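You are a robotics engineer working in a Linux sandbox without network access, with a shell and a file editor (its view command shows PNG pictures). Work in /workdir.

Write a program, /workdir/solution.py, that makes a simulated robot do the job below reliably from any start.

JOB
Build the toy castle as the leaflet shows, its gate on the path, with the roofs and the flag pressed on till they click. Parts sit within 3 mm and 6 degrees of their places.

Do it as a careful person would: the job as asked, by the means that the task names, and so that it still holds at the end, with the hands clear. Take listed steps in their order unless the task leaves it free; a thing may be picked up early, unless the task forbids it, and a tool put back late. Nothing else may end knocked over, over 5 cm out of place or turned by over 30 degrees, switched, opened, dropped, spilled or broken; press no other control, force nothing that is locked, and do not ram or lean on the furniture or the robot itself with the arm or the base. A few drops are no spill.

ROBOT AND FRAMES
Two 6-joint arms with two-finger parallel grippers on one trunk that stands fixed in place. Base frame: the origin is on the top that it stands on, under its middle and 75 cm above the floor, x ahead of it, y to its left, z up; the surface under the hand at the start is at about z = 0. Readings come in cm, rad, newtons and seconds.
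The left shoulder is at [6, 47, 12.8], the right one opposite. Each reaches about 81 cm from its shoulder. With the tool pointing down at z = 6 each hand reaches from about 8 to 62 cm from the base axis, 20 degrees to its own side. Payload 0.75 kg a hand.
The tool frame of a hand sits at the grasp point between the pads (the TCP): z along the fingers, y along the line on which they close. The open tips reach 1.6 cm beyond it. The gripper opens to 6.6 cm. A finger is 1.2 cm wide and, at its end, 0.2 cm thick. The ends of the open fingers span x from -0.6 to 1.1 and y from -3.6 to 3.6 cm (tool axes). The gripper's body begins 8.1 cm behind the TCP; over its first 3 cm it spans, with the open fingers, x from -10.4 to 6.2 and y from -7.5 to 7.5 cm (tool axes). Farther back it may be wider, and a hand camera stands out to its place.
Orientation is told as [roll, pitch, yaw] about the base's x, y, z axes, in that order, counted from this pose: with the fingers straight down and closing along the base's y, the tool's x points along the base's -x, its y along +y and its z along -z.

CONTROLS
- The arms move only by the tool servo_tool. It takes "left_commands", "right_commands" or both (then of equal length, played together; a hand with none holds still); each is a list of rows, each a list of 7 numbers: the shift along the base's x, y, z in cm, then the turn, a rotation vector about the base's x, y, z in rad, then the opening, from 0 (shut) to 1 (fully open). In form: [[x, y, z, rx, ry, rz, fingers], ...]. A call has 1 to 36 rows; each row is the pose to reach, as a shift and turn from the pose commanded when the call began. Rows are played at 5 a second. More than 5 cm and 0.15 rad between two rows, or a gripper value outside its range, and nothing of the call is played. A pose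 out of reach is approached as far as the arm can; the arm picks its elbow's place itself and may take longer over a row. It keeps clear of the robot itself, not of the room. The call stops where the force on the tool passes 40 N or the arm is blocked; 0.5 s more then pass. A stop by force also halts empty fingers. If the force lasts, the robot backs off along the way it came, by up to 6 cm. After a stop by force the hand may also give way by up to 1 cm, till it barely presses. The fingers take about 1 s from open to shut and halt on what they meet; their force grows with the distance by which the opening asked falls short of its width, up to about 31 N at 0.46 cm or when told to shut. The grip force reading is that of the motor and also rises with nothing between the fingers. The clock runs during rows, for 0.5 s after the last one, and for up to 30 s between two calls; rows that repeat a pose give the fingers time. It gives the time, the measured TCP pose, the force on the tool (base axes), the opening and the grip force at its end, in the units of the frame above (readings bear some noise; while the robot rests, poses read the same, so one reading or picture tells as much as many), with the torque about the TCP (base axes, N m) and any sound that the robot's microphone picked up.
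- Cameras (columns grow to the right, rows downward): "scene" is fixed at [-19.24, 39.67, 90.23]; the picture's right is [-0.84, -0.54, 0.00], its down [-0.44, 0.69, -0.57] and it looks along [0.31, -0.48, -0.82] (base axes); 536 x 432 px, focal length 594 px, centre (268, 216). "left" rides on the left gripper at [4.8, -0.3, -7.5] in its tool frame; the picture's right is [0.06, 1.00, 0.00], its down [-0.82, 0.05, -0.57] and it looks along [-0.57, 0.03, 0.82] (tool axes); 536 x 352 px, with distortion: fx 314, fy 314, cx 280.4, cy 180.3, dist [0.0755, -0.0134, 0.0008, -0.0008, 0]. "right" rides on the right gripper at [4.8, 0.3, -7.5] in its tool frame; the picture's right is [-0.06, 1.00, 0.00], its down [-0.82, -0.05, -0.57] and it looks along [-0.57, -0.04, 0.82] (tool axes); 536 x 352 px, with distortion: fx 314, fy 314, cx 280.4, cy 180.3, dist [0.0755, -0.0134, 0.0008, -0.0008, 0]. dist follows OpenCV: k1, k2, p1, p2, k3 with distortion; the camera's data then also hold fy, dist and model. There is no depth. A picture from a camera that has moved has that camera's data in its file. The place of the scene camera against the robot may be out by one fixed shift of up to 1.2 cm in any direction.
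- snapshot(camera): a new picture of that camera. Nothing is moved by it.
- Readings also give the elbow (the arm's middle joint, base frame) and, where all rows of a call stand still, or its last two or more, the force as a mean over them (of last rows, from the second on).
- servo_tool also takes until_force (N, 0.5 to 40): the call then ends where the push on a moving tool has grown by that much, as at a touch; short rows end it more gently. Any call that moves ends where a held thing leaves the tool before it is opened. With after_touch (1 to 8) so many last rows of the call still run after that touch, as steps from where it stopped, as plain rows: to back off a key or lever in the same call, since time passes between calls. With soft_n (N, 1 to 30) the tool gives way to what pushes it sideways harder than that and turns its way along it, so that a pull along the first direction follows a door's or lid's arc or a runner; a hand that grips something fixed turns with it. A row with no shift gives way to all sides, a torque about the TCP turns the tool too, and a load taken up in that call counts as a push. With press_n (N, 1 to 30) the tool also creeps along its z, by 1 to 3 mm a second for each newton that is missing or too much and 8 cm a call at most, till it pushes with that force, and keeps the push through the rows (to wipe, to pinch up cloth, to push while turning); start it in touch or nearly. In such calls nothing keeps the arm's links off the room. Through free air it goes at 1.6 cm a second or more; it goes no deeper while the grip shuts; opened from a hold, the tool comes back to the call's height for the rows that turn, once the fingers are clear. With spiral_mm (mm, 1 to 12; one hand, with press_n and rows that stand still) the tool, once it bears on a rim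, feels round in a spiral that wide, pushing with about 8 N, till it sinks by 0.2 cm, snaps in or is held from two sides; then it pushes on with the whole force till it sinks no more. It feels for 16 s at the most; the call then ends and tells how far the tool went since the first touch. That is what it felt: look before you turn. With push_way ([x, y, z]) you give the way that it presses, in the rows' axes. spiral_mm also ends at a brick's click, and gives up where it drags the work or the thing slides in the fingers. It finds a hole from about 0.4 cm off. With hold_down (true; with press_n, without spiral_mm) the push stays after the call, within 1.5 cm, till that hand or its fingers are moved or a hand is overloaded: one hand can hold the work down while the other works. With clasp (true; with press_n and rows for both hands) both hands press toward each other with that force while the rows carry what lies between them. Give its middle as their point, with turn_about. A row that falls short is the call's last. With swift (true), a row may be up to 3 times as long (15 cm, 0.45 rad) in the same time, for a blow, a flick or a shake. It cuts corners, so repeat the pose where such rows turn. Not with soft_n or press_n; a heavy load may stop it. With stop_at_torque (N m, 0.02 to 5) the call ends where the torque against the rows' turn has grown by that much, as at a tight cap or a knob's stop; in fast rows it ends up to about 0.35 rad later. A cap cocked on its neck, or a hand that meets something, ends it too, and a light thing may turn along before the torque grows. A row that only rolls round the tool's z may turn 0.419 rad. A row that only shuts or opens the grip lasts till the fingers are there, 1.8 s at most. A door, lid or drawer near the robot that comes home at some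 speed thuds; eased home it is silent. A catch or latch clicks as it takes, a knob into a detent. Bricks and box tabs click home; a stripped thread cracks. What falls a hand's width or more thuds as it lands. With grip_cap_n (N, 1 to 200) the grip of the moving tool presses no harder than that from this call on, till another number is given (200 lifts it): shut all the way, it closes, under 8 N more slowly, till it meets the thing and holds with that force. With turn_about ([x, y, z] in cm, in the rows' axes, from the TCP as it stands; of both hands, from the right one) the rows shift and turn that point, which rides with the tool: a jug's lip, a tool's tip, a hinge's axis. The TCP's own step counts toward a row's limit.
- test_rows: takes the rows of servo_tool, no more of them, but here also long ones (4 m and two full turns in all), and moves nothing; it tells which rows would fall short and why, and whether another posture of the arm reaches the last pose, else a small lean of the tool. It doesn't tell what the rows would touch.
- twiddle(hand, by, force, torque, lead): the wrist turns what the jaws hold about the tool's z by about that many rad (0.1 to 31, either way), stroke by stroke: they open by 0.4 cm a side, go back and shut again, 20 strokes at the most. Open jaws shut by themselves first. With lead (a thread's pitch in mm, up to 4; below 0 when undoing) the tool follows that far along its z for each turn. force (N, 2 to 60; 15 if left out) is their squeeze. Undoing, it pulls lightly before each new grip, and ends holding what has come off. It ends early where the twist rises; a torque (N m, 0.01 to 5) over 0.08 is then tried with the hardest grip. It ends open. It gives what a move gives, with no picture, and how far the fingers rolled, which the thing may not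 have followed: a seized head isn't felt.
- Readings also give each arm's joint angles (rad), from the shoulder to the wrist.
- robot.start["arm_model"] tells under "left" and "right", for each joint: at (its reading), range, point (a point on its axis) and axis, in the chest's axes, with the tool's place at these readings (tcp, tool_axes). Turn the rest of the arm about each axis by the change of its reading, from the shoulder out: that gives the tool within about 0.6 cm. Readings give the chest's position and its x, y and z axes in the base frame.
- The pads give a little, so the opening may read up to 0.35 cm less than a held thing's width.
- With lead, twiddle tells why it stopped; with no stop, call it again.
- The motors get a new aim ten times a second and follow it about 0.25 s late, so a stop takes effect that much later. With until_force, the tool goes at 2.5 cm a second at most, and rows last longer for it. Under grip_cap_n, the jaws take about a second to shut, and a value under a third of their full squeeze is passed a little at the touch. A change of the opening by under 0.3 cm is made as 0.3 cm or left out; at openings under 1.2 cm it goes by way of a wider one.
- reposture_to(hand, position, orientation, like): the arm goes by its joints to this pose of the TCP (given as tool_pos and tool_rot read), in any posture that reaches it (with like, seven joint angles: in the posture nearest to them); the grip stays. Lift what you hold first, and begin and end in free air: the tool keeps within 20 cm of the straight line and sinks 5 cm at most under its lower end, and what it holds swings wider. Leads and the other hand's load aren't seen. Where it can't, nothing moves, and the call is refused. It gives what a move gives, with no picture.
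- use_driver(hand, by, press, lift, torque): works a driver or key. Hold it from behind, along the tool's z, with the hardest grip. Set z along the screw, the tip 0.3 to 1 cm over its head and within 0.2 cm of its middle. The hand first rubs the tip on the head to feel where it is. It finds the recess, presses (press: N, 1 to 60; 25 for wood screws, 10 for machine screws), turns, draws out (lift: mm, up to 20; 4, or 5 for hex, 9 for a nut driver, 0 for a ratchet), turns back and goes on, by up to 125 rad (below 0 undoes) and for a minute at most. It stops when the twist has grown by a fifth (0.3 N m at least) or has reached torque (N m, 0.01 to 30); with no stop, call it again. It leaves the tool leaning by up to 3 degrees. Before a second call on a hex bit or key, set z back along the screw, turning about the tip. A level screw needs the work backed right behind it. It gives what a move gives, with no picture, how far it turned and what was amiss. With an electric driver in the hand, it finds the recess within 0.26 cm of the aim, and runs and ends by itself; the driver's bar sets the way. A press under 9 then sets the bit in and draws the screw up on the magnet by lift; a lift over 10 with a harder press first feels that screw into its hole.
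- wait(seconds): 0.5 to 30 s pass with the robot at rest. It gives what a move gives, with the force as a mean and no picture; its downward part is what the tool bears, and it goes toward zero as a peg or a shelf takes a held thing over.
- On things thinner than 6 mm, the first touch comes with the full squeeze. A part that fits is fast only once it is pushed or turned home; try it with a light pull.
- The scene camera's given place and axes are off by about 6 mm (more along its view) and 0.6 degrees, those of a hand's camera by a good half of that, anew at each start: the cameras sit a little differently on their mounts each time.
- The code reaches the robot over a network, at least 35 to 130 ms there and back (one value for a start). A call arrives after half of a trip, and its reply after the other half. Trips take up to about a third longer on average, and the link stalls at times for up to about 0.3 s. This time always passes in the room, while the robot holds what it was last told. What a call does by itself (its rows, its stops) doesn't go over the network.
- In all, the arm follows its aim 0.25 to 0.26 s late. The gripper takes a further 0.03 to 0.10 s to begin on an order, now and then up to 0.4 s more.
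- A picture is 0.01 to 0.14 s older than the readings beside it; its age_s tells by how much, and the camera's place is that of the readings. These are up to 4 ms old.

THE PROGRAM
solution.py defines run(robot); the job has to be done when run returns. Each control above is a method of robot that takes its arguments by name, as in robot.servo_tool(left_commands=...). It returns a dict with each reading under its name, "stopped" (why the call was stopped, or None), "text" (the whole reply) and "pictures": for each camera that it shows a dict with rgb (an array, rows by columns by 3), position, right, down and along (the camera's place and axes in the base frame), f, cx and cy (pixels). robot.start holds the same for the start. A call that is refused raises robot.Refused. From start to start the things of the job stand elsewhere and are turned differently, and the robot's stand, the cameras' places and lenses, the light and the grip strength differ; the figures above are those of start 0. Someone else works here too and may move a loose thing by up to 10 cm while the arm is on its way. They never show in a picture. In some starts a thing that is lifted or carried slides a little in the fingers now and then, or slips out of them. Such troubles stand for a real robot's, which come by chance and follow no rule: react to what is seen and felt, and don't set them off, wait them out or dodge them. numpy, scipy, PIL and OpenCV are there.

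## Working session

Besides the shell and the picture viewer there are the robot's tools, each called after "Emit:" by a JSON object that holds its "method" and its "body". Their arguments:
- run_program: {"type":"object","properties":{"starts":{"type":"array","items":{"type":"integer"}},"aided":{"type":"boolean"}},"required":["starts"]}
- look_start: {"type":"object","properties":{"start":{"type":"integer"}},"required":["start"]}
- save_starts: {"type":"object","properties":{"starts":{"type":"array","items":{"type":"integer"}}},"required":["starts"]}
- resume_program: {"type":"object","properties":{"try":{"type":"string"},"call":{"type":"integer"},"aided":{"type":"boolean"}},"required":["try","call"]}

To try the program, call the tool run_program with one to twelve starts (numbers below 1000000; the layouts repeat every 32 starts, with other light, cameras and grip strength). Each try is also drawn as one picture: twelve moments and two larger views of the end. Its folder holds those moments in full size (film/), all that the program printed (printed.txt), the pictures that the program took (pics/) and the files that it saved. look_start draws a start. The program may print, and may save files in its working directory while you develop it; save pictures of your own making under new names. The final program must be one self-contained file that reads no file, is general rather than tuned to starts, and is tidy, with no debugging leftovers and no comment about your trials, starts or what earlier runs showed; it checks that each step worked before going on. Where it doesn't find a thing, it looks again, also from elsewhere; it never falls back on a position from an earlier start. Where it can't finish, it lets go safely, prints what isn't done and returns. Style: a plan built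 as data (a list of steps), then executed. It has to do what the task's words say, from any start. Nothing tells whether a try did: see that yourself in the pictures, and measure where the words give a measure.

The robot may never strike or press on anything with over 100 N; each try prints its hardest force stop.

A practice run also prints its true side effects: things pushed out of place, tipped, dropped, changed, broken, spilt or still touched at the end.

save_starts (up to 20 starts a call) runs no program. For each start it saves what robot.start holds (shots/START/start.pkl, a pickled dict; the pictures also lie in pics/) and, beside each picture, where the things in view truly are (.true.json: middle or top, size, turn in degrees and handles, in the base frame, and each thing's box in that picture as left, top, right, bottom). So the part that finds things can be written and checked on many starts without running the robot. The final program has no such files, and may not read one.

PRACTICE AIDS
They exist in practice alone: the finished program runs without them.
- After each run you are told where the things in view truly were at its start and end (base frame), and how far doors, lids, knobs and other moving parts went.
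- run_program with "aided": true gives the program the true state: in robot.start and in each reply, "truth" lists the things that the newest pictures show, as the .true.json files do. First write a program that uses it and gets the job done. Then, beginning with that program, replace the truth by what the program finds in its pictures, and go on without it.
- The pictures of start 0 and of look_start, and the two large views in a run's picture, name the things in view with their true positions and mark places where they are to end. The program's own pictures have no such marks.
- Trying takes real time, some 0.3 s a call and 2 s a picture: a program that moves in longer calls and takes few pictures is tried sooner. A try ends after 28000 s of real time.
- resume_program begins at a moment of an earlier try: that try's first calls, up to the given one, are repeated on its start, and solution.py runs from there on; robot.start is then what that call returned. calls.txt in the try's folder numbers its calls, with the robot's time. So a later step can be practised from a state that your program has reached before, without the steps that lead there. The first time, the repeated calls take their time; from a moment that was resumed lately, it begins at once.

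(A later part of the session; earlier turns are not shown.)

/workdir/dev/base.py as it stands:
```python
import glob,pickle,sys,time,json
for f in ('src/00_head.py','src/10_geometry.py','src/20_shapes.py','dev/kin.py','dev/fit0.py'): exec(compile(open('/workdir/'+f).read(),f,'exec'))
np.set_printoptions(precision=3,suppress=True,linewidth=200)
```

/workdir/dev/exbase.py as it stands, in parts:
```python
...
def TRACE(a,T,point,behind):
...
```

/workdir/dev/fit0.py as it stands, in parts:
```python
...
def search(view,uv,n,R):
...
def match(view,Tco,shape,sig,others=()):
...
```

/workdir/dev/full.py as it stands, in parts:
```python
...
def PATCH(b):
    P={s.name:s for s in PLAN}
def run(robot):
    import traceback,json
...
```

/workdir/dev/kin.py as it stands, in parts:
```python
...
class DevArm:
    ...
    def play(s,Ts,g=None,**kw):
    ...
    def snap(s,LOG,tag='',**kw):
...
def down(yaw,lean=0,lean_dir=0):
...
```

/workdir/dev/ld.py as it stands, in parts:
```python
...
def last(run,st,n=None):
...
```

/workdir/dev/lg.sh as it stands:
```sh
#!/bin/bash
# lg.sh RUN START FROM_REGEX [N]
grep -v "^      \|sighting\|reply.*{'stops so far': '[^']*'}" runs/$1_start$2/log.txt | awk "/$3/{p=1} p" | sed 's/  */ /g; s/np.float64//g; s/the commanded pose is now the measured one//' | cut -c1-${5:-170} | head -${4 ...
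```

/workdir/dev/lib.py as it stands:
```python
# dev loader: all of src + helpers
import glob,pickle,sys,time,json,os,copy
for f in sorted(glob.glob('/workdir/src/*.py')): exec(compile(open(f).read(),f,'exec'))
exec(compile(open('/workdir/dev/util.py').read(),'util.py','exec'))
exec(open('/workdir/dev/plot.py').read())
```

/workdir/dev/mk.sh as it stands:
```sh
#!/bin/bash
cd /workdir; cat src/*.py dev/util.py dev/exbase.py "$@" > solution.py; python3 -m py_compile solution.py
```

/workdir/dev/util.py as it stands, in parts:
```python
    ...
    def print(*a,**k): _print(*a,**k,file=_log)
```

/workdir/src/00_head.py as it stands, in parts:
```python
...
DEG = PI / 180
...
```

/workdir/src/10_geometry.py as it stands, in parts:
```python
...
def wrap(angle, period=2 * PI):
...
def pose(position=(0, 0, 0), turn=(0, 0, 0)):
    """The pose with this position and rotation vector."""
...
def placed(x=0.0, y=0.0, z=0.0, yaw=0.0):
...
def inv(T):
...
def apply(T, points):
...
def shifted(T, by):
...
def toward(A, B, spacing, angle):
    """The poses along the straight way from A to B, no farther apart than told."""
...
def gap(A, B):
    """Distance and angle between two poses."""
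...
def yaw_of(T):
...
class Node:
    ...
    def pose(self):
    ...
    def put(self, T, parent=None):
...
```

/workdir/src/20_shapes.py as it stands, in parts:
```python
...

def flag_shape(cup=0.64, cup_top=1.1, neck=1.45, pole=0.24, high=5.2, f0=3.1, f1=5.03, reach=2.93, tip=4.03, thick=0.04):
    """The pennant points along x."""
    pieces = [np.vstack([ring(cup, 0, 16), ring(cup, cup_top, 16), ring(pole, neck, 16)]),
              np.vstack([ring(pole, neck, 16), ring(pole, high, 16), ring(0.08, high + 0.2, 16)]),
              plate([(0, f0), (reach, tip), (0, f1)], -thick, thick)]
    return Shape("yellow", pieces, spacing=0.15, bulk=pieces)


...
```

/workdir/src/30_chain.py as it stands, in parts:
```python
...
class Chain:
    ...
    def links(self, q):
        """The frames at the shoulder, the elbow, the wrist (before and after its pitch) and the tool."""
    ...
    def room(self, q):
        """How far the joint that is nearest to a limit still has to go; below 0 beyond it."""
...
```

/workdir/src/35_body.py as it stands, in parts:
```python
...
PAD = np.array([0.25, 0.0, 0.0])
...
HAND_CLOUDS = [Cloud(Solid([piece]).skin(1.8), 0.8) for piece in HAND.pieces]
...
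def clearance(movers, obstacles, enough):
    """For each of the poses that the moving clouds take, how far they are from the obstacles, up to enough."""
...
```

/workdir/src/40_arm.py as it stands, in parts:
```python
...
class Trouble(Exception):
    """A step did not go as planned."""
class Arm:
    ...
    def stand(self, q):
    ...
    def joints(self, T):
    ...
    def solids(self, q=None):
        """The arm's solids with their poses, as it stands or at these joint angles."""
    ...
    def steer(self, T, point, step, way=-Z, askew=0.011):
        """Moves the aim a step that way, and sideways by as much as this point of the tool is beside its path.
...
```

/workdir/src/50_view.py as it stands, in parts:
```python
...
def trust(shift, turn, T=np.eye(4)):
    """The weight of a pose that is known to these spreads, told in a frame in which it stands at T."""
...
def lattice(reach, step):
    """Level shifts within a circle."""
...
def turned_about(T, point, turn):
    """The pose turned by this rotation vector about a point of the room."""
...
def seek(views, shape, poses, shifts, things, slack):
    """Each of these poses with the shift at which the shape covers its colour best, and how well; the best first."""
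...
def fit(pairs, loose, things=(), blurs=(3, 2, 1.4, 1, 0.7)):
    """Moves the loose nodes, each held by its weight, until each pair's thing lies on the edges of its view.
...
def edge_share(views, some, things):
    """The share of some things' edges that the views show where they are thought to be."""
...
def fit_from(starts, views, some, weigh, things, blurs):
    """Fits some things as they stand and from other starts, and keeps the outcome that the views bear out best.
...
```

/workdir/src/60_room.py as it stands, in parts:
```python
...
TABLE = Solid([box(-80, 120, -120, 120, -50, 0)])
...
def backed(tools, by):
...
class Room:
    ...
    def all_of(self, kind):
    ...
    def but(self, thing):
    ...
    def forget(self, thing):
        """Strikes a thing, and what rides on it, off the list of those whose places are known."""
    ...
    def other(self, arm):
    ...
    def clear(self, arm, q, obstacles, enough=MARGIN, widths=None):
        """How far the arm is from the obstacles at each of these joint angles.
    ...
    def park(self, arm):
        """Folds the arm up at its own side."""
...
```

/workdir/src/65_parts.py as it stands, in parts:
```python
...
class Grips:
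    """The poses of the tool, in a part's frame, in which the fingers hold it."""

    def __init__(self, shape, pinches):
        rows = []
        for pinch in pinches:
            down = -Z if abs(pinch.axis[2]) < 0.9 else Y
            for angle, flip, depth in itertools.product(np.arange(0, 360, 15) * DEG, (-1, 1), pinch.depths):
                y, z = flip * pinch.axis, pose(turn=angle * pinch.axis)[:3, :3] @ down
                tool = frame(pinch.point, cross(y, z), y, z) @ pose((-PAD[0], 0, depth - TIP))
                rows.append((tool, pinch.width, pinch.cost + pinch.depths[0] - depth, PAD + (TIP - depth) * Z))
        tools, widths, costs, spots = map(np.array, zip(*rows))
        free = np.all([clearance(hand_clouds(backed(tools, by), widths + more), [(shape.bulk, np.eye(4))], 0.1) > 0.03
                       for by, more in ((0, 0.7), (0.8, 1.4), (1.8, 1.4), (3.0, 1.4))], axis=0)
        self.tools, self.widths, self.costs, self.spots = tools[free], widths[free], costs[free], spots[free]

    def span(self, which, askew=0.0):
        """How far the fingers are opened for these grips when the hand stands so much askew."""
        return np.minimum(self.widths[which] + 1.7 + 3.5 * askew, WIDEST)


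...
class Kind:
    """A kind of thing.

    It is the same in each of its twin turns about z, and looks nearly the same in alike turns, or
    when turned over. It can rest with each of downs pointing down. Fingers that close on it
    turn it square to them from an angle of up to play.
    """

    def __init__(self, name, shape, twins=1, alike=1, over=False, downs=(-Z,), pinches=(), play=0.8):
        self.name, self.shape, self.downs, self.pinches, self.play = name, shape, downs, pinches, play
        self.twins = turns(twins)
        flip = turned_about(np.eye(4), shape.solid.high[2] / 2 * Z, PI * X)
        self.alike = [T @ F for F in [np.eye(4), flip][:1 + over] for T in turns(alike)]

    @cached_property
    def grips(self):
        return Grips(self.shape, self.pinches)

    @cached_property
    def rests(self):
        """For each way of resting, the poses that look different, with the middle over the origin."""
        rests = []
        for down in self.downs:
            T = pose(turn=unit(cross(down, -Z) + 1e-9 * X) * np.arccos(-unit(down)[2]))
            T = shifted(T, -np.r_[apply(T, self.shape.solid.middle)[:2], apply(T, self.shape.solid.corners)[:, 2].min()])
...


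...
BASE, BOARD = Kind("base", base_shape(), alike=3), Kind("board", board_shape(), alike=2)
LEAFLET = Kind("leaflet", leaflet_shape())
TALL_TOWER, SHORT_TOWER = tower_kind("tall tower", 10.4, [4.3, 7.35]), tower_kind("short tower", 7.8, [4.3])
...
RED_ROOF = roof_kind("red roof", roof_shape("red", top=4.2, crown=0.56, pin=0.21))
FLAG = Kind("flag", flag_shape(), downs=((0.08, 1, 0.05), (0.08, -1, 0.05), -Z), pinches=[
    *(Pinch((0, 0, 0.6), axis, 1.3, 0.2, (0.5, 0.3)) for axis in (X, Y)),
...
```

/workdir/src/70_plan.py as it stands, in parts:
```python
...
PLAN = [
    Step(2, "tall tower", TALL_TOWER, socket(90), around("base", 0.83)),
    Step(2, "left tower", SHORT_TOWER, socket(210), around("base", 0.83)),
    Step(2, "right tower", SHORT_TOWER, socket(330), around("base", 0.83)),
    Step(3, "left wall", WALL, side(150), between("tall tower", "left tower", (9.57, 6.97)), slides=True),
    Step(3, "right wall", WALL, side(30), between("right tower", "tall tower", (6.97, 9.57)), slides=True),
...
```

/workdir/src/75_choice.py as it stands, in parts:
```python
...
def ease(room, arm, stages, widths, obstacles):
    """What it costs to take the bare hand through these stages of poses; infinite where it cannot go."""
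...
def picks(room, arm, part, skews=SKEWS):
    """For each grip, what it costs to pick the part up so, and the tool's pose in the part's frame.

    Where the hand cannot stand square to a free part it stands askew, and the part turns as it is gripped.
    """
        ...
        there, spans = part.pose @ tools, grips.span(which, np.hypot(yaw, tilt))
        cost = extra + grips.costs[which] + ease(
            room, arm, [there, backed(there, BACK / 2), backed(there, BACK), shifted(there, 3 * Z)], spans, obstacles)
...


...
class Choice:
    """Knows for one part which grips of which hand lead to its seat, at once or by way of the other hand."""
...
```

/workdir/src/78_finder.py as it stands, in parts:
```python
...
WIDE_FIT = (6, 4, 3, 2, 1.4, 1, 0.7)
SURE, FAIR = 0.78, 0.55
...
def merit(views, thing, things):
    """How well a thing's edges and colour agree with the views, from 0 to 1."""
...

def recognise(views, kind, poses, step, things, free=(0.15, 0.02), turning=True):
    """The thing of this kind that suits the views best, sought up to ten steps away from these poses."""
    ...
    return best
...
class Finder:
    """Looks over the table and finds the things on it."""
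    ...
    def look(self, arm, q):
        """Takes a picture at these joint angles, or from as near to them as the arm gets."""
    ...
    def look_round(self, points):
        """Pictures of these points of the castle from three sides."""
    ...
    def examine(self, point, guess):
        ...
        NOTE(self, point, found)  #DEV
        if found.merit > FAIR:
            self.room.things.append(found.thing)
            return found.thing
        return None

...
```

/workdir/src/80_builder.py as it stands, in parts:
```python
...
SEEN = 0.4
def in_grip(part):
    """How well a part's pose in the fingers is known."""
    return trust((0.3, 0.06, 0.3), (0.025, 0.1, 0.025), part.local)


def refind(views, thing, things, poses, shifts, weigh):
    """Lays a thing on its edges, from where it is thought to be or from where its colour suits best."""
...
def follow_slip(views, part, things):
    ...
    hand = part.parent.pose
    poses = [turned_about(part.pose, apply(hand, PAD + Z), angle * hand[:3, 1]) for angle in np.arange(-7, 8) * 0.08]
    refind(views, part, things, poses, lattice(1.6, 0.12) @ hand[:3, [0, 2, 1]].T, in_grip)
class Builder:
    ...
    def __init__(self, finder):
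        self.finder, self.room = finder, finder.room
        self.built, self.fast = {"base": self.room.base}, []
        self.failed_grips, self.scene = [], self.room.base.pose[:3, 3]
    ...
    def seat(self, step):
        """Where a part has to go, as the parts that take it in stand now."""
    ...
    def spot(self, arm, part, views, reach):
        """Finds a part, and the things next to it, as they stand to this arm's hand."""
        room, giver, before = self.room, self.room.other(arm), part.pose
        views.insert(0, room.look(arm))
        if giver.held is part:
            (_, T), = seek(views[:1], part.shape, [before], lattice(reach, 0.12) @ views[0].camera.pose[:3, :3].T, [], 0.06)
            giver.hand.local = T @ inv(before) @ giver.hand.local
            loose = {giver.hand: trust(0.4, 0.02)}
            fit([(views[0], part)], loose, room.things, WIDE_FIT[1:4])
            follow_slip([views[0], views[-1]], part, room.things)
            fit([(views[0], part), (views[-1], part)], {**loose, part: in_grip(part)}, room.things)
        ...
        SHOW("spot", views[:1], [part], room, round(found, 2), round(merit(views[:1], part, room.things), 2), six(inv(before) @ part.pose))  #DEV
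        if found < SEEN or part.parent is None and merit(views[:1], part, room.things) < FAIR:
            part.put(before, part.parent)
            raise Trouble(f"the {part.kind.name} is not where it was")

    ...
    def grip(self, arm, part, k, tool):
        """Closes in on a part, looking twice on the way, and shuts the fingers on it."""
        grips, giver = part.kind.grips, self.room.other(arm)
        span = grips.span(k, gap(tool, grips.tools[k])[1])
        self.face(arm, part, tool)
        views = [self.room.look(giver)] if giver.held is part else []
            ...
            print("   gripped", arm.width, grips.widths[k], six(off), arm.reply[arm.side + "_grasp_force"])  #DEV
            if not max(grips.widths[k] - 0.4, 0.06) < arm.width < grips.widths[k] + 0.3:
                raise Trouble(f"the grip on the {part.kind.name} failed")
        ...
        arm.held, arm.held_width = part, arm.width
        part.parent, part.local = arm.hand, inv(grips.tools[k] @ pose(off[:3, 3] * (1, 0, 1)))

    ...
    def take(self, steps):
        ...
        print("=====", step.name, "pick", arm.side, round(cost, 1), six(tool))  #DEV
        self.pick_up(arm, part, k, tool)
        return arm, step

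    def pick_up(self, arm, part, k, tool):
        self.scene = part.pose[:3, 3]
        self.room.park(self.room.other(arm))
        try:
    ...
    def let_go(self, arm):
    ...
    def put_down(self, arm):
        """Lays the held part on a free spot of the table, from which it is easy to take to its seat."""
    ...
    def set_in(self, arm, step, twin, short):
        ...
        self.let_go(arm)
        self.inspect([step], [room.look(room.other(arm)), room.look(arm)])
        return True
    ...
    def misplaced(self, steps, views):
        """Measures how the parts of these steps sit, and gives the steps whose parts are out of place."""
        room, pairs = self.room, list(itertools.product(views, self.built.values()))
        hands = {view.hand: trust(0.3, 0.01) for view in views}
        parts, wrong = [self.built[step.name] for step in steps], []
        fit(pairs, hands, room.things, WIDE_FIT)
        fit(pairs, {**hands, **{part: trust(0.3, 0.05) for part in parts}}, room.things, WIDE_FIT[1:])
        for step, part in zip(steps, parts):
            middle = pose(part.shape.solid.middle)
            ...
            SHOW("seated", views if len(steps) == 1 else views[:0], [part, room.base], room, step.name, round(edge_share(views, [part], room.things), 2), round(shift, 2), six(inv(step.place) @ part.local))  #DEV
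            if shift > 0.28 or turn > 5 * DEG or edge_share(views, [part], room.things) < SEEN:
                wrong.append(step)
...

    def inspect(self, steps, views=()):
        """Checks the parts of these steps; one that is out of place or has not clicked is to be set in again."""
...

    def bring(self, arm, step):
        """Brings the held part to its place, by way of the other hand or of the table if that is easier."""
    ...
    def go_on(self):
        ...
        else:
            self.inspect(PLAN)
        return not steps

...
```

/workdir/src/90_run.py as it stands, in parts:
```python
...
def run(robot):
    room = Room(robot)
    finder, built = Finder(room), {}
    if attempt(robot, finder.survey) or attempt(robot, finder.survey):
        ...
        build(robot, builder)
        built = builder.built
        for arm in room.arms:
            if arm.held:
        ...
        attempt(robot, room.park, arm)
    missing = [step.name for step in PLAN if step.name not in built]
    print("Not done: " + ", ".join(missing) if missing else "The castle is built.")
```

```bash
cd /workdir && dev/lg.sh 024 70 "SAVED 2" 6 150; rm -f view/a.png; python3 dev/grid.py view/a.png 4 0.75 runs/024_start70/im01{4,5,6,8}.jpg runs/024_start70/im05{0,1}.jpg runs/024_start73/im00{7,9}.jpg; grep "out of reach" runs/024_start73/log.txt | cut -c1-400 | head -1; cat src/45_colour.py
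```

```text
SAVED 2 t 293.1 cpu 29 things 14
===== right tower pick left 6.5 [ 0.25 -0.29 6.94 -137.8 62.83 56.98]
 [12] t310 spot 0.86 0.82 [ 0.1 0.07 0.22 0.14 -0.53 0.39]
 [13] t312 spot 0.84 0.78 [-0.01 0.02 -0.01 0.11 0.1 0.23]
 gripped 4.59 4.4 [ 0.04 -0.05 0.04 -0.4 0.46 0.61] 32.4
 put 3.8 0.0
   reply left 280.8 {'left hand out of reach, approached as far as the arm can': "row 1 (row 1: the arm would meet the robot's body; short by 0.6 cm and 0.0 rad)"}


# ---------------------------------------------------------------- colours
# A tint is told against the table's, as log(red / green) and log(blue / green). It runs from one
# such pair to another with some spread, and between two logs of brightness. Shade deepens a tint.

TINTS = [
    ("table", (0.0, 0.01), (0.01, -0.015), 0.017, (-0.9, 0.5)),
    ("grey", (0.02, -0.085), (0.10, -0.10), 0.022, (-1.3, 0.3)),
    ("grey", (0.08, -0.16), (0.03, -0.28), 0.03, (-2.1, -0.8)),
    ("green", (-0.27, -0.48), (-0.46, -0.8), 0.07, (-1.8, 0.1)),
    ("tan", (0.14, -0.28), (0.29, -0.58), 0.035, (-1.5, 0.4)),
    ("tan", (0.16, -0.55), (0.24, -0.78), 0.04, (-2.0, -0.9)),
    ("brown", (0.31, -0.26), (0.38, -0.42), 0.03, (-1.5, 0.0)),
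    ("dark", (0.44, -0.11), (0.57, -0.15), 0.05, (-2.0, -0.7)),
    ("red", (0.75, -0.09), (1.35, -0.22), 0.09, (-1.7, 0.1)),
    ("yellow", (0.27, -0.8), (0.45, -1.7), 0.09, (-1.2, 0.3)),
    ("black", (0.02, -0.02), (0.14, -0.1), 0.05, (-5.0, -1.5)),
]


def colour_bits(rgb, white):
    """For each pixel, one bit for each of the tints that it may be."""
    soft = cv2.GaussianBlur(rgb.astype(np.float32), (0, 0), 0.9) + 1
    red, green, blue = cv2.split(np.log(soft / np.float32(white)))
    a, b, light, noise = red - green, blue - green, (red + green + blue) / 3, (1.2 / soft[..., 1]) ** 2
    costs = []
    for _, (a0, b0), (a1, b1), spread, (dim, bright) in TINTS:
        along = np.clip(((a - a0) * (a1 - a0) + (b - b0) * (b1 - b0)) / ((a1 - a0) ** 2 + (b1 - b0) ** 2), 0, 1)
        off = ((a - a0 - along * (a1 - a0)) ** 2 + (b - b0 - along * (b1 - b0)) ** 2) / (spread ** 2 + noise)
        costs.append(off + ((light - np.clip(light, dim, bright)) / 0.15) ** 2)
    limit = np.minimum(np.min(costs, axis=0) + 2, 14)
    return sum((cost < limit).astype(np.uint16) << k for k, cost in enumerate(costs))
```

View /workdir/view/a.png

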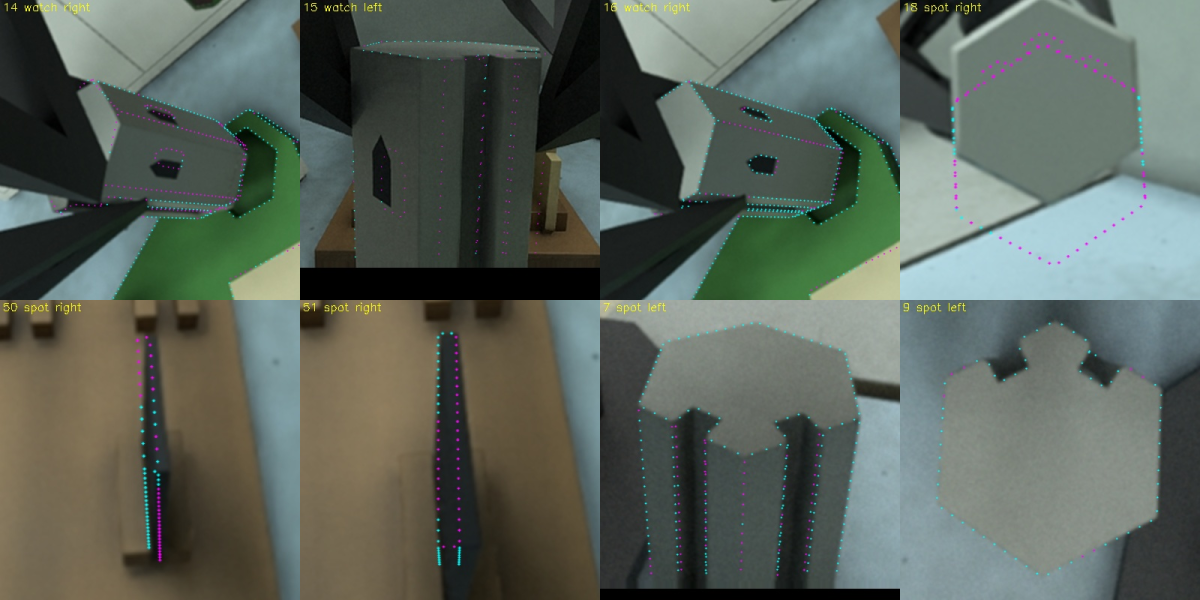

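```bash
cd /workdir && cat > dev/t39.py <<'E'
exec(open('/workdir/dev/ld.py').read())
for n,s6 in ((1,[0.18,0,7.02,-173.87,0,46.59]),(2,[0.62,0,6.77,0,-150,0]),(3,[0.74,0,6.59,0,-135,0]),(4,[0.22,0.39,6.91,83.33,-144.33,10.97])):
    b=last('024',73,n); room=b.room; a=room.arms[0]; t=[t for t in room.all_of(SHORT_TOWER) if t.pose[1,3]>40][0]
    T=t.pose@pose(s6[:3],np.array(s6[3:])*DEG)
    for back in (0,1,2,4.5):
        q=a.joints(backed(T,back)); L=a.chain.links(q+a.offsets); w=L[2][:3,3]-a.chain.root[:3,3]
        print(n,back,q.round(2),'wrist r,z',np.hypot(*w[:2]).round(1),L[2][2,3].round(1),'tcp r',np.hypot(*(backed(T,back)[:2,3]-a.chain.root[:2,3])).round(1),'tur',room.clear(a,q[None],a.solids(q)[:1],9,6.6).round(1),'upper',room.clear(a,q[None],a.solids(q)[1:2],9,6.6).round(1),'hand/tur',clearance([(c,backed(T,back)[None]) for c in HAND_CLOUDS],a.solids(q)[:1],9).round(1),'room',a.chain.room(q).round(2))
E
python3 dev/t39.py | cut -c1-200; grep -B4 "out of reach" runs/024_start73/log.txt | cut -c1-100 | head -12
```

```text
1 0 [-0.74 -0.3   2.56  0.38  1.32 -2.66] wrist r,z 20.0 24.2 tcp r 13.8 tur [1.5] upper [-5.6] hand/tur [1.5] room 0.22
1 1 [-0.75 -0.31  2.53  0.37  1.36 -2.66] wrist r,z 20.3 25.1 tcp r 14.0 tur [1.9] upper [-5.5] hand/tur [1.9] room 0.24
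1 2 [-0.77 -0.32  2.5   0.36  1.4  -2.66] wrist r,z 20.7 26.0 tcp r 14.2 tur [2.3] upper [-5.3] hand/tur [2.3] room 0.26
1 4.5 [-0.8  -0.33  2.42  0.34  1.5  -2.67] wrist r,z 21.7 28.1 tcp r 14.8 tur [3.4] upper [-5.1] hand/tur [3.4] room 0.3
2 0 [-0.76 -0.28  2.55  0.37  1.32  0.46] wrist r,z 20.3 24.0 tcp r 13.9 tur [1.5] upper [-5.6] hand/tur [1.5] room 0.24
2 1 [-0.77 -0.29  2.52  0.36  1.36  0.46] wrist r,z 20.7 24.8 tcp r 14.1 tur [1.9] upper [-5.4] hand/tur [1.9] room 0.25
2 2 [-0.79 -0.3   2.49  0.35  1.4   0.47] wrist r,z 21.1 25.7 tcp r 14.4 tur [2.3] upper [-5.3] hand/tur [2.3] room 0.27
2 4.5 [-0.82 -0.31  2.42  0.34  1.49  0.46] wrist r,z 22.2 27.8 tcp r 15.0 tur [3.5] upper [-5.1] hand/tur [3.5] room 0.31
3 0 [-0.87 -0.06  2.48  0.43  1.45  0.31] wrist r,z 23.9 20.7 tcp r 14.1 tur [2.4] upper [-5.3] hand/tur [3.3] room 0.38
3 1 [-0.88 -0.06  2.45  0.42  1.48  0.32] wrist r,z 24.5 21.4 tcp r 14.4 tur [2.8] upper [-5.1] hand/tur [3.9] room 0.41
3 2 [-0.9  -0.07  2.42  0.41  1.52  0.32] wrist r,z 25.1 22.1 tcp r 14.7 tur [3.3] upper [-5.2] hand/tur [4.6] room 0.42
3 4.5 [-0.93 -0.07  2.34  0.38  1.6   0.32] wrist r,z 26.7 23.9 tcp r 15.7 tur [4.5] upper [-5.4] hand/tur [6.2] room 0.18
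4 0 [-0.3  -0.38  2.54  0.07  1.25  0.02] wrist r,z 19.3 26.2 tcp r 14.1 tur [2.4] upper [-5.5] hand/tur [2.4] room 0.2
4 1 [-0.3  -0.39  2.51  0.07  1.29  0.02] wrist r,z 19.5 27.1 tcp r 14.4 tur [2.7] upper [-5.4] hand/tur [2.7] room 0.21
4 2 [-0.3  -0.4   2.48  0.07  1.33  0.02] wrist r,z 19.8 28.1 tcp r 14.7 tur [2.9] upper [-5.2] hand/tur [2.9] room 0.22
4 4.5 [-0.3  -0.42  2.41  0.07  1.42  0.02] wrist r,z 20.4 30.5 tcp r 15.3 tur [3.6] upper [-5.1] hand/tur [3.6] room 0.24
        3.0 -12.3 z  21.7 b 4.0 P  3.8/ 4.0 [7. 1. 1.]
        3.1 -12.1 z  21.6 b 4.8 P  5.6/ 4.0 [ 7.  0. -1.]
        3.0 -11.9 z  21.5 b 5.5 P  4.8/ 4.0 [ 8.  0. -1.]
        3.0 -11.8 z  21.5 b 6.3 P  3.4/ 4.0 [ 8.  1. -1.]
   reply left 280.8 {'left hand out of reach, approached as far as the arm can': "row 1 (row 1: the 
Setback: the left arm was stopped: left hand out of reach, approached as far as the arm can
--
   [11] t299 spot 0.77 0.81 [-0.02  0.01  0.01 -0.06  0.09  0.14]
        3.8 -19.5 z  20.9 b 0.0 P -1.1/ 0.0 [6. 8. 7.]
        3.2 -18.3 z  18.4 b 0.9 P  0.0/ 0.0 [ 4. -3. -1.]
        4.1 -16.0 z  16.1 b 1.7 P  1.5/ 1.5 [ -2. -10.  -8.]
   reply left 303.7 {'left hand out of reach, approached as far as the arm can': "row 1 (row 1: the 
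```

```bash
cd /workdir
python3 - <<'E'
import re
def sub(f,a,b,n=1):
    s=open(f).read(); assert s.count(a)>=1,(f,a); open(f,'w').write(s.replace(a,b,n))
sub('src/20_shapes.py','def flag_shape(cup=0.64, cup_top=1.1, neck=1.45, pole=0.24, high=5.2, f0=3.1, f1=5.03, reach=2.93, tip=4.03, thick=0.04):','def flag_shape(cup=0.65, cup_top=1.05, neck=1.46, pole=0.24, high=5.2, f0=3.13, f1=5.02, reach=2.98, tip=4.07, thick=0.12):')
f='src/65_parts.py'
sub(f,'''when turned over. It can rest with each of downs pointing down. Fingers that close on it
    turn it square to them from an angle of up to play.
    """

    def __init__(self, name, shape, twins=1, alike=1, over=False, downs=(-Z,), pinches=(), play=0.8):
        self.name, self.shape, self.downs, self.pinches, self.play = name, shape, downs, pinches, play
''','''when turned over. It can rest with each of downs pointing down. The fingers hold it while they
    stand askew by up to play; if it is round, it may roll between them.
    """

    def __init__(self, name, shape, twins=1, alike=1, over=False, downs=(-Z,), pinches=(), play=0.8, rolls=False):
        self.name, self.shape, self.downs, self.pinches, self.play, self.rolls = name, shape, downs, pinches, play, rolls
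''')
sub(f,'''downs=((0.08, 1, 0.05), (0.08, -1, 0.05), -Z), pinches=[''','''downs=((0.08, 1, 0.05), (0.08, -1, 0.05), -Z), rolls=True, pinches=[''')
sub(f,'''        self.tools, self.widths, self.costs, self.spots = tools[free], widths[free], costs[free], spots[free]
''','''        self.tools, self.widths, self.costs, self.spots = tools[free], widths[free], costs[free], spots[free]
        self.squaring = self.widths < 2.4
''')
sub(f,'''    """The poses of the tool, in a part's frame, in which the fingers hold it."""''','''    """The poses of the tool, in a part's frame, in which the fingers hold it.

    Only the narrow grips are squaring: they turn the part square to fingers that close on it askew.
    """''')
f='src/75_choice.py'
sub(f,'''    Where the hand cannot stand square to a free part it stands askew, and the part turns as it is gripped.''','''    Where the hand cannot stand square to a free part it stands askew.''')
sub(f,'''        cost = extra + grips.costs[which] + ease(''','''        cost = extra + grips.costs[which] + 3 * (extra > 0) * ~grips.squaring[which] + ease(''')
f='src/78_finder.py'
sub(f,'''def recognise(views''','''def unsink(thing, things):
    """Lifts a thing that seems to have sunk a little into the table or a stand."""
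    floors = [(TABLE, np.eye(4))] + [(t.shape.bulk, t.pose) for t in things if t.kind in (BASE, BOARD)]
    poses = np.array([shifted(thing.pose, height * Z) for height in np.arange(0, 0.55, 0.05)])
    thing.put(poses[np.argmax(clearance([(thing.shape.cloud, poses)], floors, 0.1) > -0.03)])


def recognise(views''')
sub(f,'''        if found.merit > FAIR:
            self.room.things.append(found.thing)
            return found.thing''','''        if found.merit > FAIR:
            unsink(found.thing, self.room.things)
            self.room.things.append(found.thing)
            return found.thing''')
f='src/80_builder.py'
sub(f,'''    return trust((0.3, 0.06, 0.3), (0.025, 0.1, 0.025), part.local)
''','''    spread = np.linalg.inv(trust((0.3, 0.06, 0.3), (0.025, 0.1, 0.025), part.local))
    spread[5, 5] += 0.1 * part.kind.rolls
    return np.linalg.inv(spread)


def rolled(part):
    """The poses into which a part may have rolled about its own axis."""
    return [part.pose @ placed(yaw=angle) for angle in np.arange(-6, 7) * 0.15] if part.kind.rolls else [part.pose]
''')
sub(f,'''    poses = [turned_about(part.pose, apply(hand, PAD + Z), angle * hand[:3, 1]) for angle in np.arange(-7, 8) * 0.08]''','''    poses = [turned_about(T, apply(hand, PAD + Z), angle * hand[:3, 1]) for T in rolled(part) for angle in np.arange(-7, 8) * 0.08]''')
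sub(f,'''        room, giver, before = self.room, self.room.other(arm), part.pose
        views.insert(0, room.look(arm))
        if giver.held is part:
            (_, T), = seek(views[:1], part.shape, [before], lattice(reach, 0.12) @ views[0].camera.pose[:3, :3].T, [], 0.06)
            giver.hand.local = T @ inv(before) @ giver.hand.local
            loose = {giver.hand: trust(0.4, 0.02)}
            fit([(views[0], part)], loose, room.things, WIDE_FIT[1:4])
''','''        room, giver, before, local = self.room, self.room.other(arm), part.pose, part.local
        views.insert(0, room.look(arm))
        if giver.held is part:
            (_, T), = seek(views[:1], part.shape, [before], lattice(reach, 0.12) @ views[0].camera.pose[:3, :3].T, [], 0.06)
            loose = {giver.hand: trust(0.4, 0.02)}
            fit_from([{giver.hand: T @ inv(local)}], views[:1], [part], lambda: loose, room.things, WIDE_FIT)
''')
sub(f,'''        if found < SEEN or part.parent is None and merit(views[:1], part, room.things) < FAIR:
            part.put(before, part.parent)
''','''        if found < 0.7 * SEEN or part.parent is None and found < 0.7 and merit(views[:1], part, room.things) < FAIR:
            part.local = local
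''')
sub(f,'''        span = grips.span(k, gap(tool, grips.tools[k])[1])
''','''        askew = gap(tool, grips.tools[k])[1]
        span, ends = grips.span(k, askew), grips.tools[k] if grips.squaring[k] else tool
''')
sub(f,'''< arm.width < grips.widths[k] + 0.3:''','''< arm.width < grips.widths[k] + 0.3 + 2.5 * askew * (ends is tool):''')
sub(f,'''inv(grips.tools[k] @ pose(off[:3, 3] * (1, 0, 1)))''','''inv(ends @ pose(off[:3, 3] * (1, 0, 1)))''')
sub(f,'''        self.pick_up(arm, part, k, tool)
        return arm, step
''','''        self.pick_up(arm, part, k, tool)
        if gap(inv(part.local), part.kind.grips.tools[k])[1] > 0.1:
            self.put_down(arm)
            raise Trouble(f"the {part.kind.name} has to be gripped anew, squarely")
        return arm, step
''')
sub(f,'''        fit(pairs, {**hands, **{part: trust(0.3, 0.05) for part in parts}}, room.things, WIDE_FIT[1:])
''','''        for part in parts:
            if part.kind.rolls:
                refind(views, part, room.things, rolled(part), lattice(0.2, 0.1), lambda one: trust(0.1, (0.02, 0.02, 0.3)))
        fit(pairs, {**hands, **{part: trust(0.3, 0.05) for part in parts}}, room.things, WIDE_FIT[1:])
''')
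E
grep -h "seated\|watch\|spot" runs/024_start*/log.txt | head -0; cat > dev/shares.py <<'E'
import sys,re,glob,collections,numpy as np
D=collections.defaultdict(list)
for f in sorted(sum((glob.glob(f'/workdir/runs/{r}_start*/log.txt') for r in sys.argv[1:]),[])):
    cur=''
    for l in open(f):
        m=re.match(r'===== (.*) pick',l)
        if m: cur=m[1].split()[-1] if 'red' not in m[1] else 'red'
        m=re.search(r'spot ([\d.]+) ([\d.]+)',l)
        if m: D['spot',cur].append(float(m[1]))
        m=re.search(r'watch \[([\d.]+)',l)
        if m: D['watch',cur].append(float(m[1]))
        m=re.search(r'seated ([a-z ]+) ([\d.]+) ([\d.]+)',l)
        if m: k=m[1].split()[-1]; D['seated',k].append(float(m[2])); D['shift',k].append(-float(m[3]))
for k in sorted(D): v=np.sort(D[k]); print(*k,len(v),np.abs(v[:6]).tolist(),abs(np.median(v)))
E
python3 dev/shares.py 024
```

```text
seated flag 10 [0.67, 0.72, 0.76, 0.76, 0.81, 0.84] 0.825
seated gate 11 [0.84, 0.86, 0.87, 0.87, 0.88, 0.88] 0.88
seated portcullis 11 [0.58, 0.62, 0.65, 0.66, 0.66, 0.67] 0.67
seated roof 33 [0.61, 0.62, 0.63, 0.64, 0.64, 0.66] 0.75
seated tower 35 [0.19, 0.25, 0.55, 0.67, 0.68, 0.75] 0.85
seated wall 22 [0.73, 0.77, 0.77, 0.77, 0.78, 0.78] 0.82
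shift flag 10 [0.27, 0.26, 0.2, 0.18, 0.16, 0.16] 0.16
shift gate 11 [0.13, 0.11, 0.1, 0.1, 0.09, 0.08] 0.08
shift portcullis 11 [0.21, 0.2, 0.18, 0.15, 0.15, 0.15] 0.15
shift roof 33 [0.16, 0.16, 0.14, 0.13, 0.13, 0.13] 0.1
shift tower 35 [0.17, 0.17, 0.16, 0.15, 0.15, 0.15] 0.09
shift wall 22 [0.14, 0.13, 0.12, 0.1, 0.09, 0.09] 0.07
spot  2 [0.81, 0.83] 0.8200000000000001
spot flag 21 [0.43, 0.52, 0.52, 0.59, 0.61, 0.61] 0.77
spot gate 16 [0.74, 0.79, 0.83, 0.84, 0.86, 0.86] 0.89
spot portcullis 14 [0.37, 0.51, 0.64, 0.69, 0.74, 0.78] 0.785
spot red 12 [0.61, 0.62, 0.63, 0.68, 0.7, 0.7] 0.715
spot roof 28 [0.39, 0.46, 0.48, 0.5, 0.5, 0.5] 0.625
spot tower 49 [0.19, 0.73, 0.77, 0.77, 0.77, 0.78] 0.85
spot wall 26 [0.71, 0.73, 0.74, 0.75, 0.75, 0.75] 0.89
watch flag 9 [0.3, 0.32, 0.33, 0.36, 0.45, 0.47] 0.45
watch gate 8 [0.8, 0.83, 0.85, 0.86, 0.87, 0.87] 0.865
watch portcullis 7 [0.63, 0.68, 0.73, 0.73, 0.87, 0.89] 0.73
watch red 6 [0.61, 0.64, 0.65, 0.67, 0.75, 0.76] 0.66
watch roof 12 [0.58, 0.62, 0.68, 0.69, 0.69, 0.69] 0.69
watch tower 22 [0.43, 0.64, 0.73, 0.74, 0.77, 0.79] 0.855
watch wall 15 [0.76, 0.78, 0.79, 0.82, 0.85, 0.86] 0.87
```

```bash
cd /workdir && python3 - <<'E'
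def sub(f,a,b,n=1):
    s=open(f).read(); assert s.count(a)>=1,(f,a); open(f,'w').write(s.replace(a,b,n))
f='src/80_builder.py'
s=open(f).read()
i=s.index('    def inspect(self'); j=s.index('    def bring(self')
s=s[:i]+'''    def look_round(self, steps):
        return self.finder.look_round(np.array([apply(self.seat(step), step.kind.shape.solid.middle) for step in steps]))

    def inspect(self, step, views):
        """Checks a part that has been set in; if it is out of place or has not clicked, it is to be set in again."""
        room, part, wrong = self.room, self.built[step.name], False
        if step.name not in self.fast:
            if self.misplaced([step], views):
                views = self.look_round([step])
                wrong = self.misplaced([step], views)
            if wrong or step.clicks:
                del self.built[step.name]
                if wrong and edge_share(views, [part], room.things) < SEEN:
                    room.forget(part)
                raise Trouble(f"the {step.name} does not sit right")

    def turn_home(self, step):
        """Turns a round part on its seat till it points the right way."""
        room, part = self.room, self.built[step.name]
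        choice, starts = Choice(room, part, step, self.seat(step)), []
        for arm in room.arms:
            costs = picks(room, arm, part)[0] + choice.direct[arm]
            starts.append((costs.min(), arm, costs.argmin()))
        cost, arm, k = min(starts, key=lambda start: start[0])
        if cost == np.inf:
            raise Trouble(f"the {step.name} cannot be gripped to turn it")
        room.park(room.other(arm))
        self.grip(arm, part, k, part.kind.grips.tools[k])
        there = turned_about(arm.hand.pose, part.pose[:3, 3], wrap(yaw_of(self.seat(step)) - yaw_of(part.pose)) * Z)
        try:
            for T in toward(arm.hand.pose, there, 1.0, 0.03) + [there] * 4:
                arm.steer(T, part.local[:3, 3], 0.0)
                TRACE(arm, there, part.local[:3, 3], 0)  #DEV
        finally:
            part.put(self.seat(step), room.base)
            self.let_go(arm)

    def finish(self):
        """Looks the whole castle over, and notes the parts that seem out of place at a second look, too."""
        for chance in (True, True, True, False):
            self.flawed = self.misplaced(PLAN, self.look_round(PLAN))
            if self.flawed:
                self.flawed = self.misplaced(self.flawed, self.look_round(self.flawed))
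            turned = [step for step in self.flawed if step.kind.rolls]
            if not (turned and chance):
                return
            self.turn_home(turned[0])

'''+s[j:]
open(f,'w').write(s)
sub(f,'self.inspect([step], [room','self.inspect(step, [room')
sub(f,'            self.inspect(PLAN)\n','            self.finish()\n')
sub(f,'turn > 5 * DEG','turn > 4 * DEG')
sub(f,'''        self.built, self.fast = {"base": self.room.base}, []''','''        self.built, self.fast, self.flawed = {"base": self.room.base}, [], []''')
sub(f,'''        room, pairs = self.room, list(itertools.product(views, self.built.values()))
''','''        if not views:
            raise Trouble("there is no place to look at the castle from")
        room, pairs = self.room, list(itertools.product(views, self.built.values()))
''')
f='src/90_run.py'
sub(f,'finder, built = Finder(room), {}','finder, done = Finder(room), []')
sub(f,'built = builder.built\n','done = [step for step in PLAN if step.name in builder.built and step not in builder.flawed]\n')
sub(f,'if step.name not in built]','if step not in done]')
sub('dev/full.py','''    P={s.name:s for s in PLAN}
''','''    b.flawed=[]
    for t in b.room.things:
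        if t.parent is None and t.kind not in (BASE,BOARD,LEAFLET): unsink(t,b.room.but(t))
''')
E
cat dev/rs.py; python3 dev/rs.py 024/84/13 024/65/10 024/73/16 024/70/2; dev/mk.sh dev/full.py; grep -n "SAVED 1[56]" runs/024_start73/log.txt
```

```text
import sys,re,json,os
f='/workdir/dev/resume.json'; idx=json.load(open(f)) if os.path.exists(f) else {}
for spec in sys.argv[1:]:
    run,st,n=spec.split('/'); d=f'/workdir/runs/{run}_start{st}'
    t=float(re.search(rf'SAVED {n} t (\S+)',open(d+'/log.txt').read())[1])
    calls=[l.split() for l in open(d+'/calls.txt')]
    c=min((l for l in calls if l[-1]!='snapshot'),key=lambda l:abs(float(l[1])-t))
    idx[str(t)]=f'{d}/s{n}.pkl'; print(f'{run}_start{st}',c,t)
json.dump(idx,open(f,'w'))
024_start84 ['802', '1043.8', 's', 'servo_tool'] 1043.8
024_start65 ['677', '816.9', 's', 'servo_tool'] 816.9
024_start73 ['843', '1042.9', 's', 'servo_tool'] 1042.9
024_start70 ['170', '293.1', 's', 'servo_tool'] 293.1
575:SAVED 15 t 987.1 cpu 91 things 14
623:SAVED 16 t 1042.9 cpu 95 things 14
```

Emit:
{"method": "resume_program", "body": {"try": "024_start84", "call": 802}}

```text
start 84: the program ran to its end; ended at 1296 s after 151 calls; force stops 0; side effects: none; picture: runs/025_start84/film.png
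truly, at the start (base frame, cm): castle base middle [25.4, 8.1, 0.7], turned -73.0 degrees; short tower middle [43.0, 43.7, 3.9], turned 147.0 degrees; short tower middle [27.2, 40.6, 3.9], turned -130.0 degrees; tall tower middle [19.4, 42.5, 5.2], turned -100.0 degrees; castle wall middle [26.7, -25.9, 3.6], turned -72.0 degrees; castle wall middle [31.5, -24.3, 3.6], turned -72.0 degrees; gate wall middle [14.6, -14.7, 2.9], turned -94.0 degrees; portcullis middle [38.4, -33.1, 4.6], turned -72.0 degrees; tower roof middle [28.4, 30.0, 2.5], turned -66.0 degrees; tower roof middle [42.7, 28.9, 2.5], turned 29.0 degrees; tower roof middle [4.3, 14.7, 2.5], turned -31.0 degrees; toy flag middle [32.9, -10.1, 0.4], turned -75.0 degrees; slotted board middle [32.7, -28.1, 1.2], turned -72.0 degrees
truly, at the end (base frame, cm): castle base middle [25.6, 7.9, 0.7], turned -73.0 degrees; short tower middle [22.1, 0.0, 4.4], turned 78.0 degrees; short tower middle [18.3, 12.5, 4.4], turned -43.0 degrees; tall tower middle [31.0, 9.5, 5.7], turned -165.0 degrees; castle wall middle [26.5, 4.9, 4.0], turned 47.0 degrees; castle wall middle [24.7, 11.1, 4.0], turned -13.0 degrees; gate wall middle [20.2, 6.3, 4.2], turned -73.0 degrees; portcullis middle [20.2, 6.4, 5.0], turned -73.0 degrees; tower roof middle [22.1, 0.0, 10.2], turned 78.0 degrees; tower roof middle [18.3, 12.5, 10.2], turned -42.0 degrees; tower roof middle [31.0, 9.5, 12.8], turned 135.0 degrees; toy flag middle [29.9, 9.0, 17.2], turned -150.0 degrees; slotted board middle [32.5, -28.1, 1.2], turned -72.0 degrees
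12 built; fast ['left roof', 'right roof', 'red roof', 'flag']
```

```bash
cd /workdir && grep -v "seated [tlrgp]" runs/025_start84/log.txt | sed 's/  */ /g' | cut -c1-120 | awk '!/^ -?[0-9]/ || (++n>12 && n<32)' | head -48
```

```text
resume 1043.8 /workdir/runs/024_start84/s13.pkl
SAVED 0 t 1043.8 cpu 2 things 14
 [0] t1067 seated flag 0.92 0.37 [-0.07 0. 0.14 -0.73 -0.12 14.19]
 [0] t1086 seated flag 0.83 0.34 [-0.1 -0.01 0.11 -0.08 -0.1 14.85]
 [3] t1093 spot 0.82 0.83 [ 0.01 -0.16 0.03 -0.06 -0.36 0.3 ]
 [4] t1096 spot 0.88 0.86 [ 0.02 0.01 0.02 0.07 -0.08 0.06]
 gripped 0.34 0.48 [-0.07 0.07 0.11 -0.08 0.05 0.03] 33.3
 0.1 -0.0 z 0.1 b 0.0 P 0.6/ 2.7 [ -7. 2. 105.]
 -0.4 0.8 z 0.0 b 0.0 P 1.3/ 2.7 [-4. 4. 74.]
 0.1 1.2 z 0.2 b 0.0 P 0.6/ 2.7 [-1. -1. 43.]
 0.2 1.1 z 0.5 b 0.0 P 0.7/ 2.7 [-2. -2. 14.]
 0.6 0.1 z 2.9 b 0.0 P -4.8/ 2.7 [-6. -3. 2.]
 0.5 -0.2 z 4.2 b 0.0 P -4.3/ 2.7 [-8. -3. -1.]
 0.4 -0.4 z 4.3 b 0.0 P -2.7/ 2.7 [-7. -4. -1.]
 0.3 -0.5 z 4.4 b 0.0 P 0.8/ 2.7 [-7. -4. -1.]
 [5] t1139 seated flag 0.9 0.32 [-0. 0.01 0.15 0.04 -0.04 13.39]
 [5] t1161 seated flag 0.87 0.24 [-0.05 -0.01 0.12 0.05 0.24 10.86]
 [5] t1168 spot 0.77 0.81 [ 0.02 -0. 0.01 -0.26 -0.44 2.86]
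 [6] t1171 spot 0.86 0.85 [ 0.04 -0.02 0.02 0.14 -0.33 0.03]
 0.7 -0.4 z 24.0 b 1.8 P 0.8/ 0.8 [ 8. 2. -1.]
 -0.2 -0.0 z 16.7 b 0.9 P 2.2/ 2.2 [11. 4. -0.]
 -0.6 0.8 z 9.4 b 0.0 P 0.7/ 2.2 [ 5. -1. 1.]
 -0.5 0.2 z 5.3 b 1.5 P 1.3/ 2.2 [ 2. -3. 1.]
 -0.3 0.1 z 3.4 b 3.1 P 1.2/ 2.2 [ 1. -4. 1.]
 -0.1 -0.1 z 1.2 b 3.8 P 0.7/ 2.2 [-0. -5. 1.]
 -0.7 0.8 z -3.2 b 2.5 P 1.1/ 2.2 [ 2. -3. 2.]
 -0.7 0.8 z -0.2 b 0.2 P -2.2/ 2.2 [ 2. -4. 2.]
 -0.5 0.7 z 0.2 b 0.9 P -4.7/ 2.2 [ 1. -4. 2.]
 gripped 0.34 0.48 [ 0.01 0.09 -0.02 0.08 -0.24 -0.13] 33.0
 0.2 0.1 z 0.2 b 0.0 P 0.8/ 2.2 [ -2. 2. 222.]
 0.1 0.1 z 0.4 b 0.0 P 0.3/ 2.2 [ -2. 2. 198.]
 [7] t1214 seated flag 0.93 0.34 [-0.01 0.05 0.13 0.03 -0.5 12.99]
 [7] t1236 seated flag 0.82 0.38 [-0.01 0.05 0.13 0.1 -0.67 15.32]
 [7] t1243 spot 0.83 0.84 [ 0. 0.02 0.02 -0.16 0.23 -2.14]
 [8] t1246 spot 0.87 0.86 [-0.01 -0.02 0.03 0.17 -0.04 0.12]
 gripped 0.34 0.48 [ 0. 0.01 0.13 0.29 -0.05 -0.38] 32.8
 [9] t1291 seated flag 0.62 0.16 [-0.02 0.02 0.13 -0.11 0.06 3.19]
built ['base', 'tall tower', 'left tower', 'right tower', 'right wall', 'left wall', 'gate', 'portcullis', 'left roof', 
```

```bash
cd /workdir
python3 - <<'E'
f='src/80_builder.py'
s=open(f).read()
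i=s.index('    def turn_home(self'); j=s.index('    def bring(self')
s=s[:i]+'''    def look_over(self):
        """Looks the whole castle over, and notes the parts that seem out of place at a second look, too."""
        doubtful = self.misplaced(PLAN, self.look_round(PLAN))
        self.flawed = doubtful and self.misplaced(doubtful, self.look_round(doubtful))

'''+s[j:]
s=s.replace('self.finish()','self.look_over()').replace('turn > 4 * DEG','turn > 5 * DEG')
open(f,'w').write(s)
E
dev/mk.sh dev/full.py
```

```text
(no output)
```

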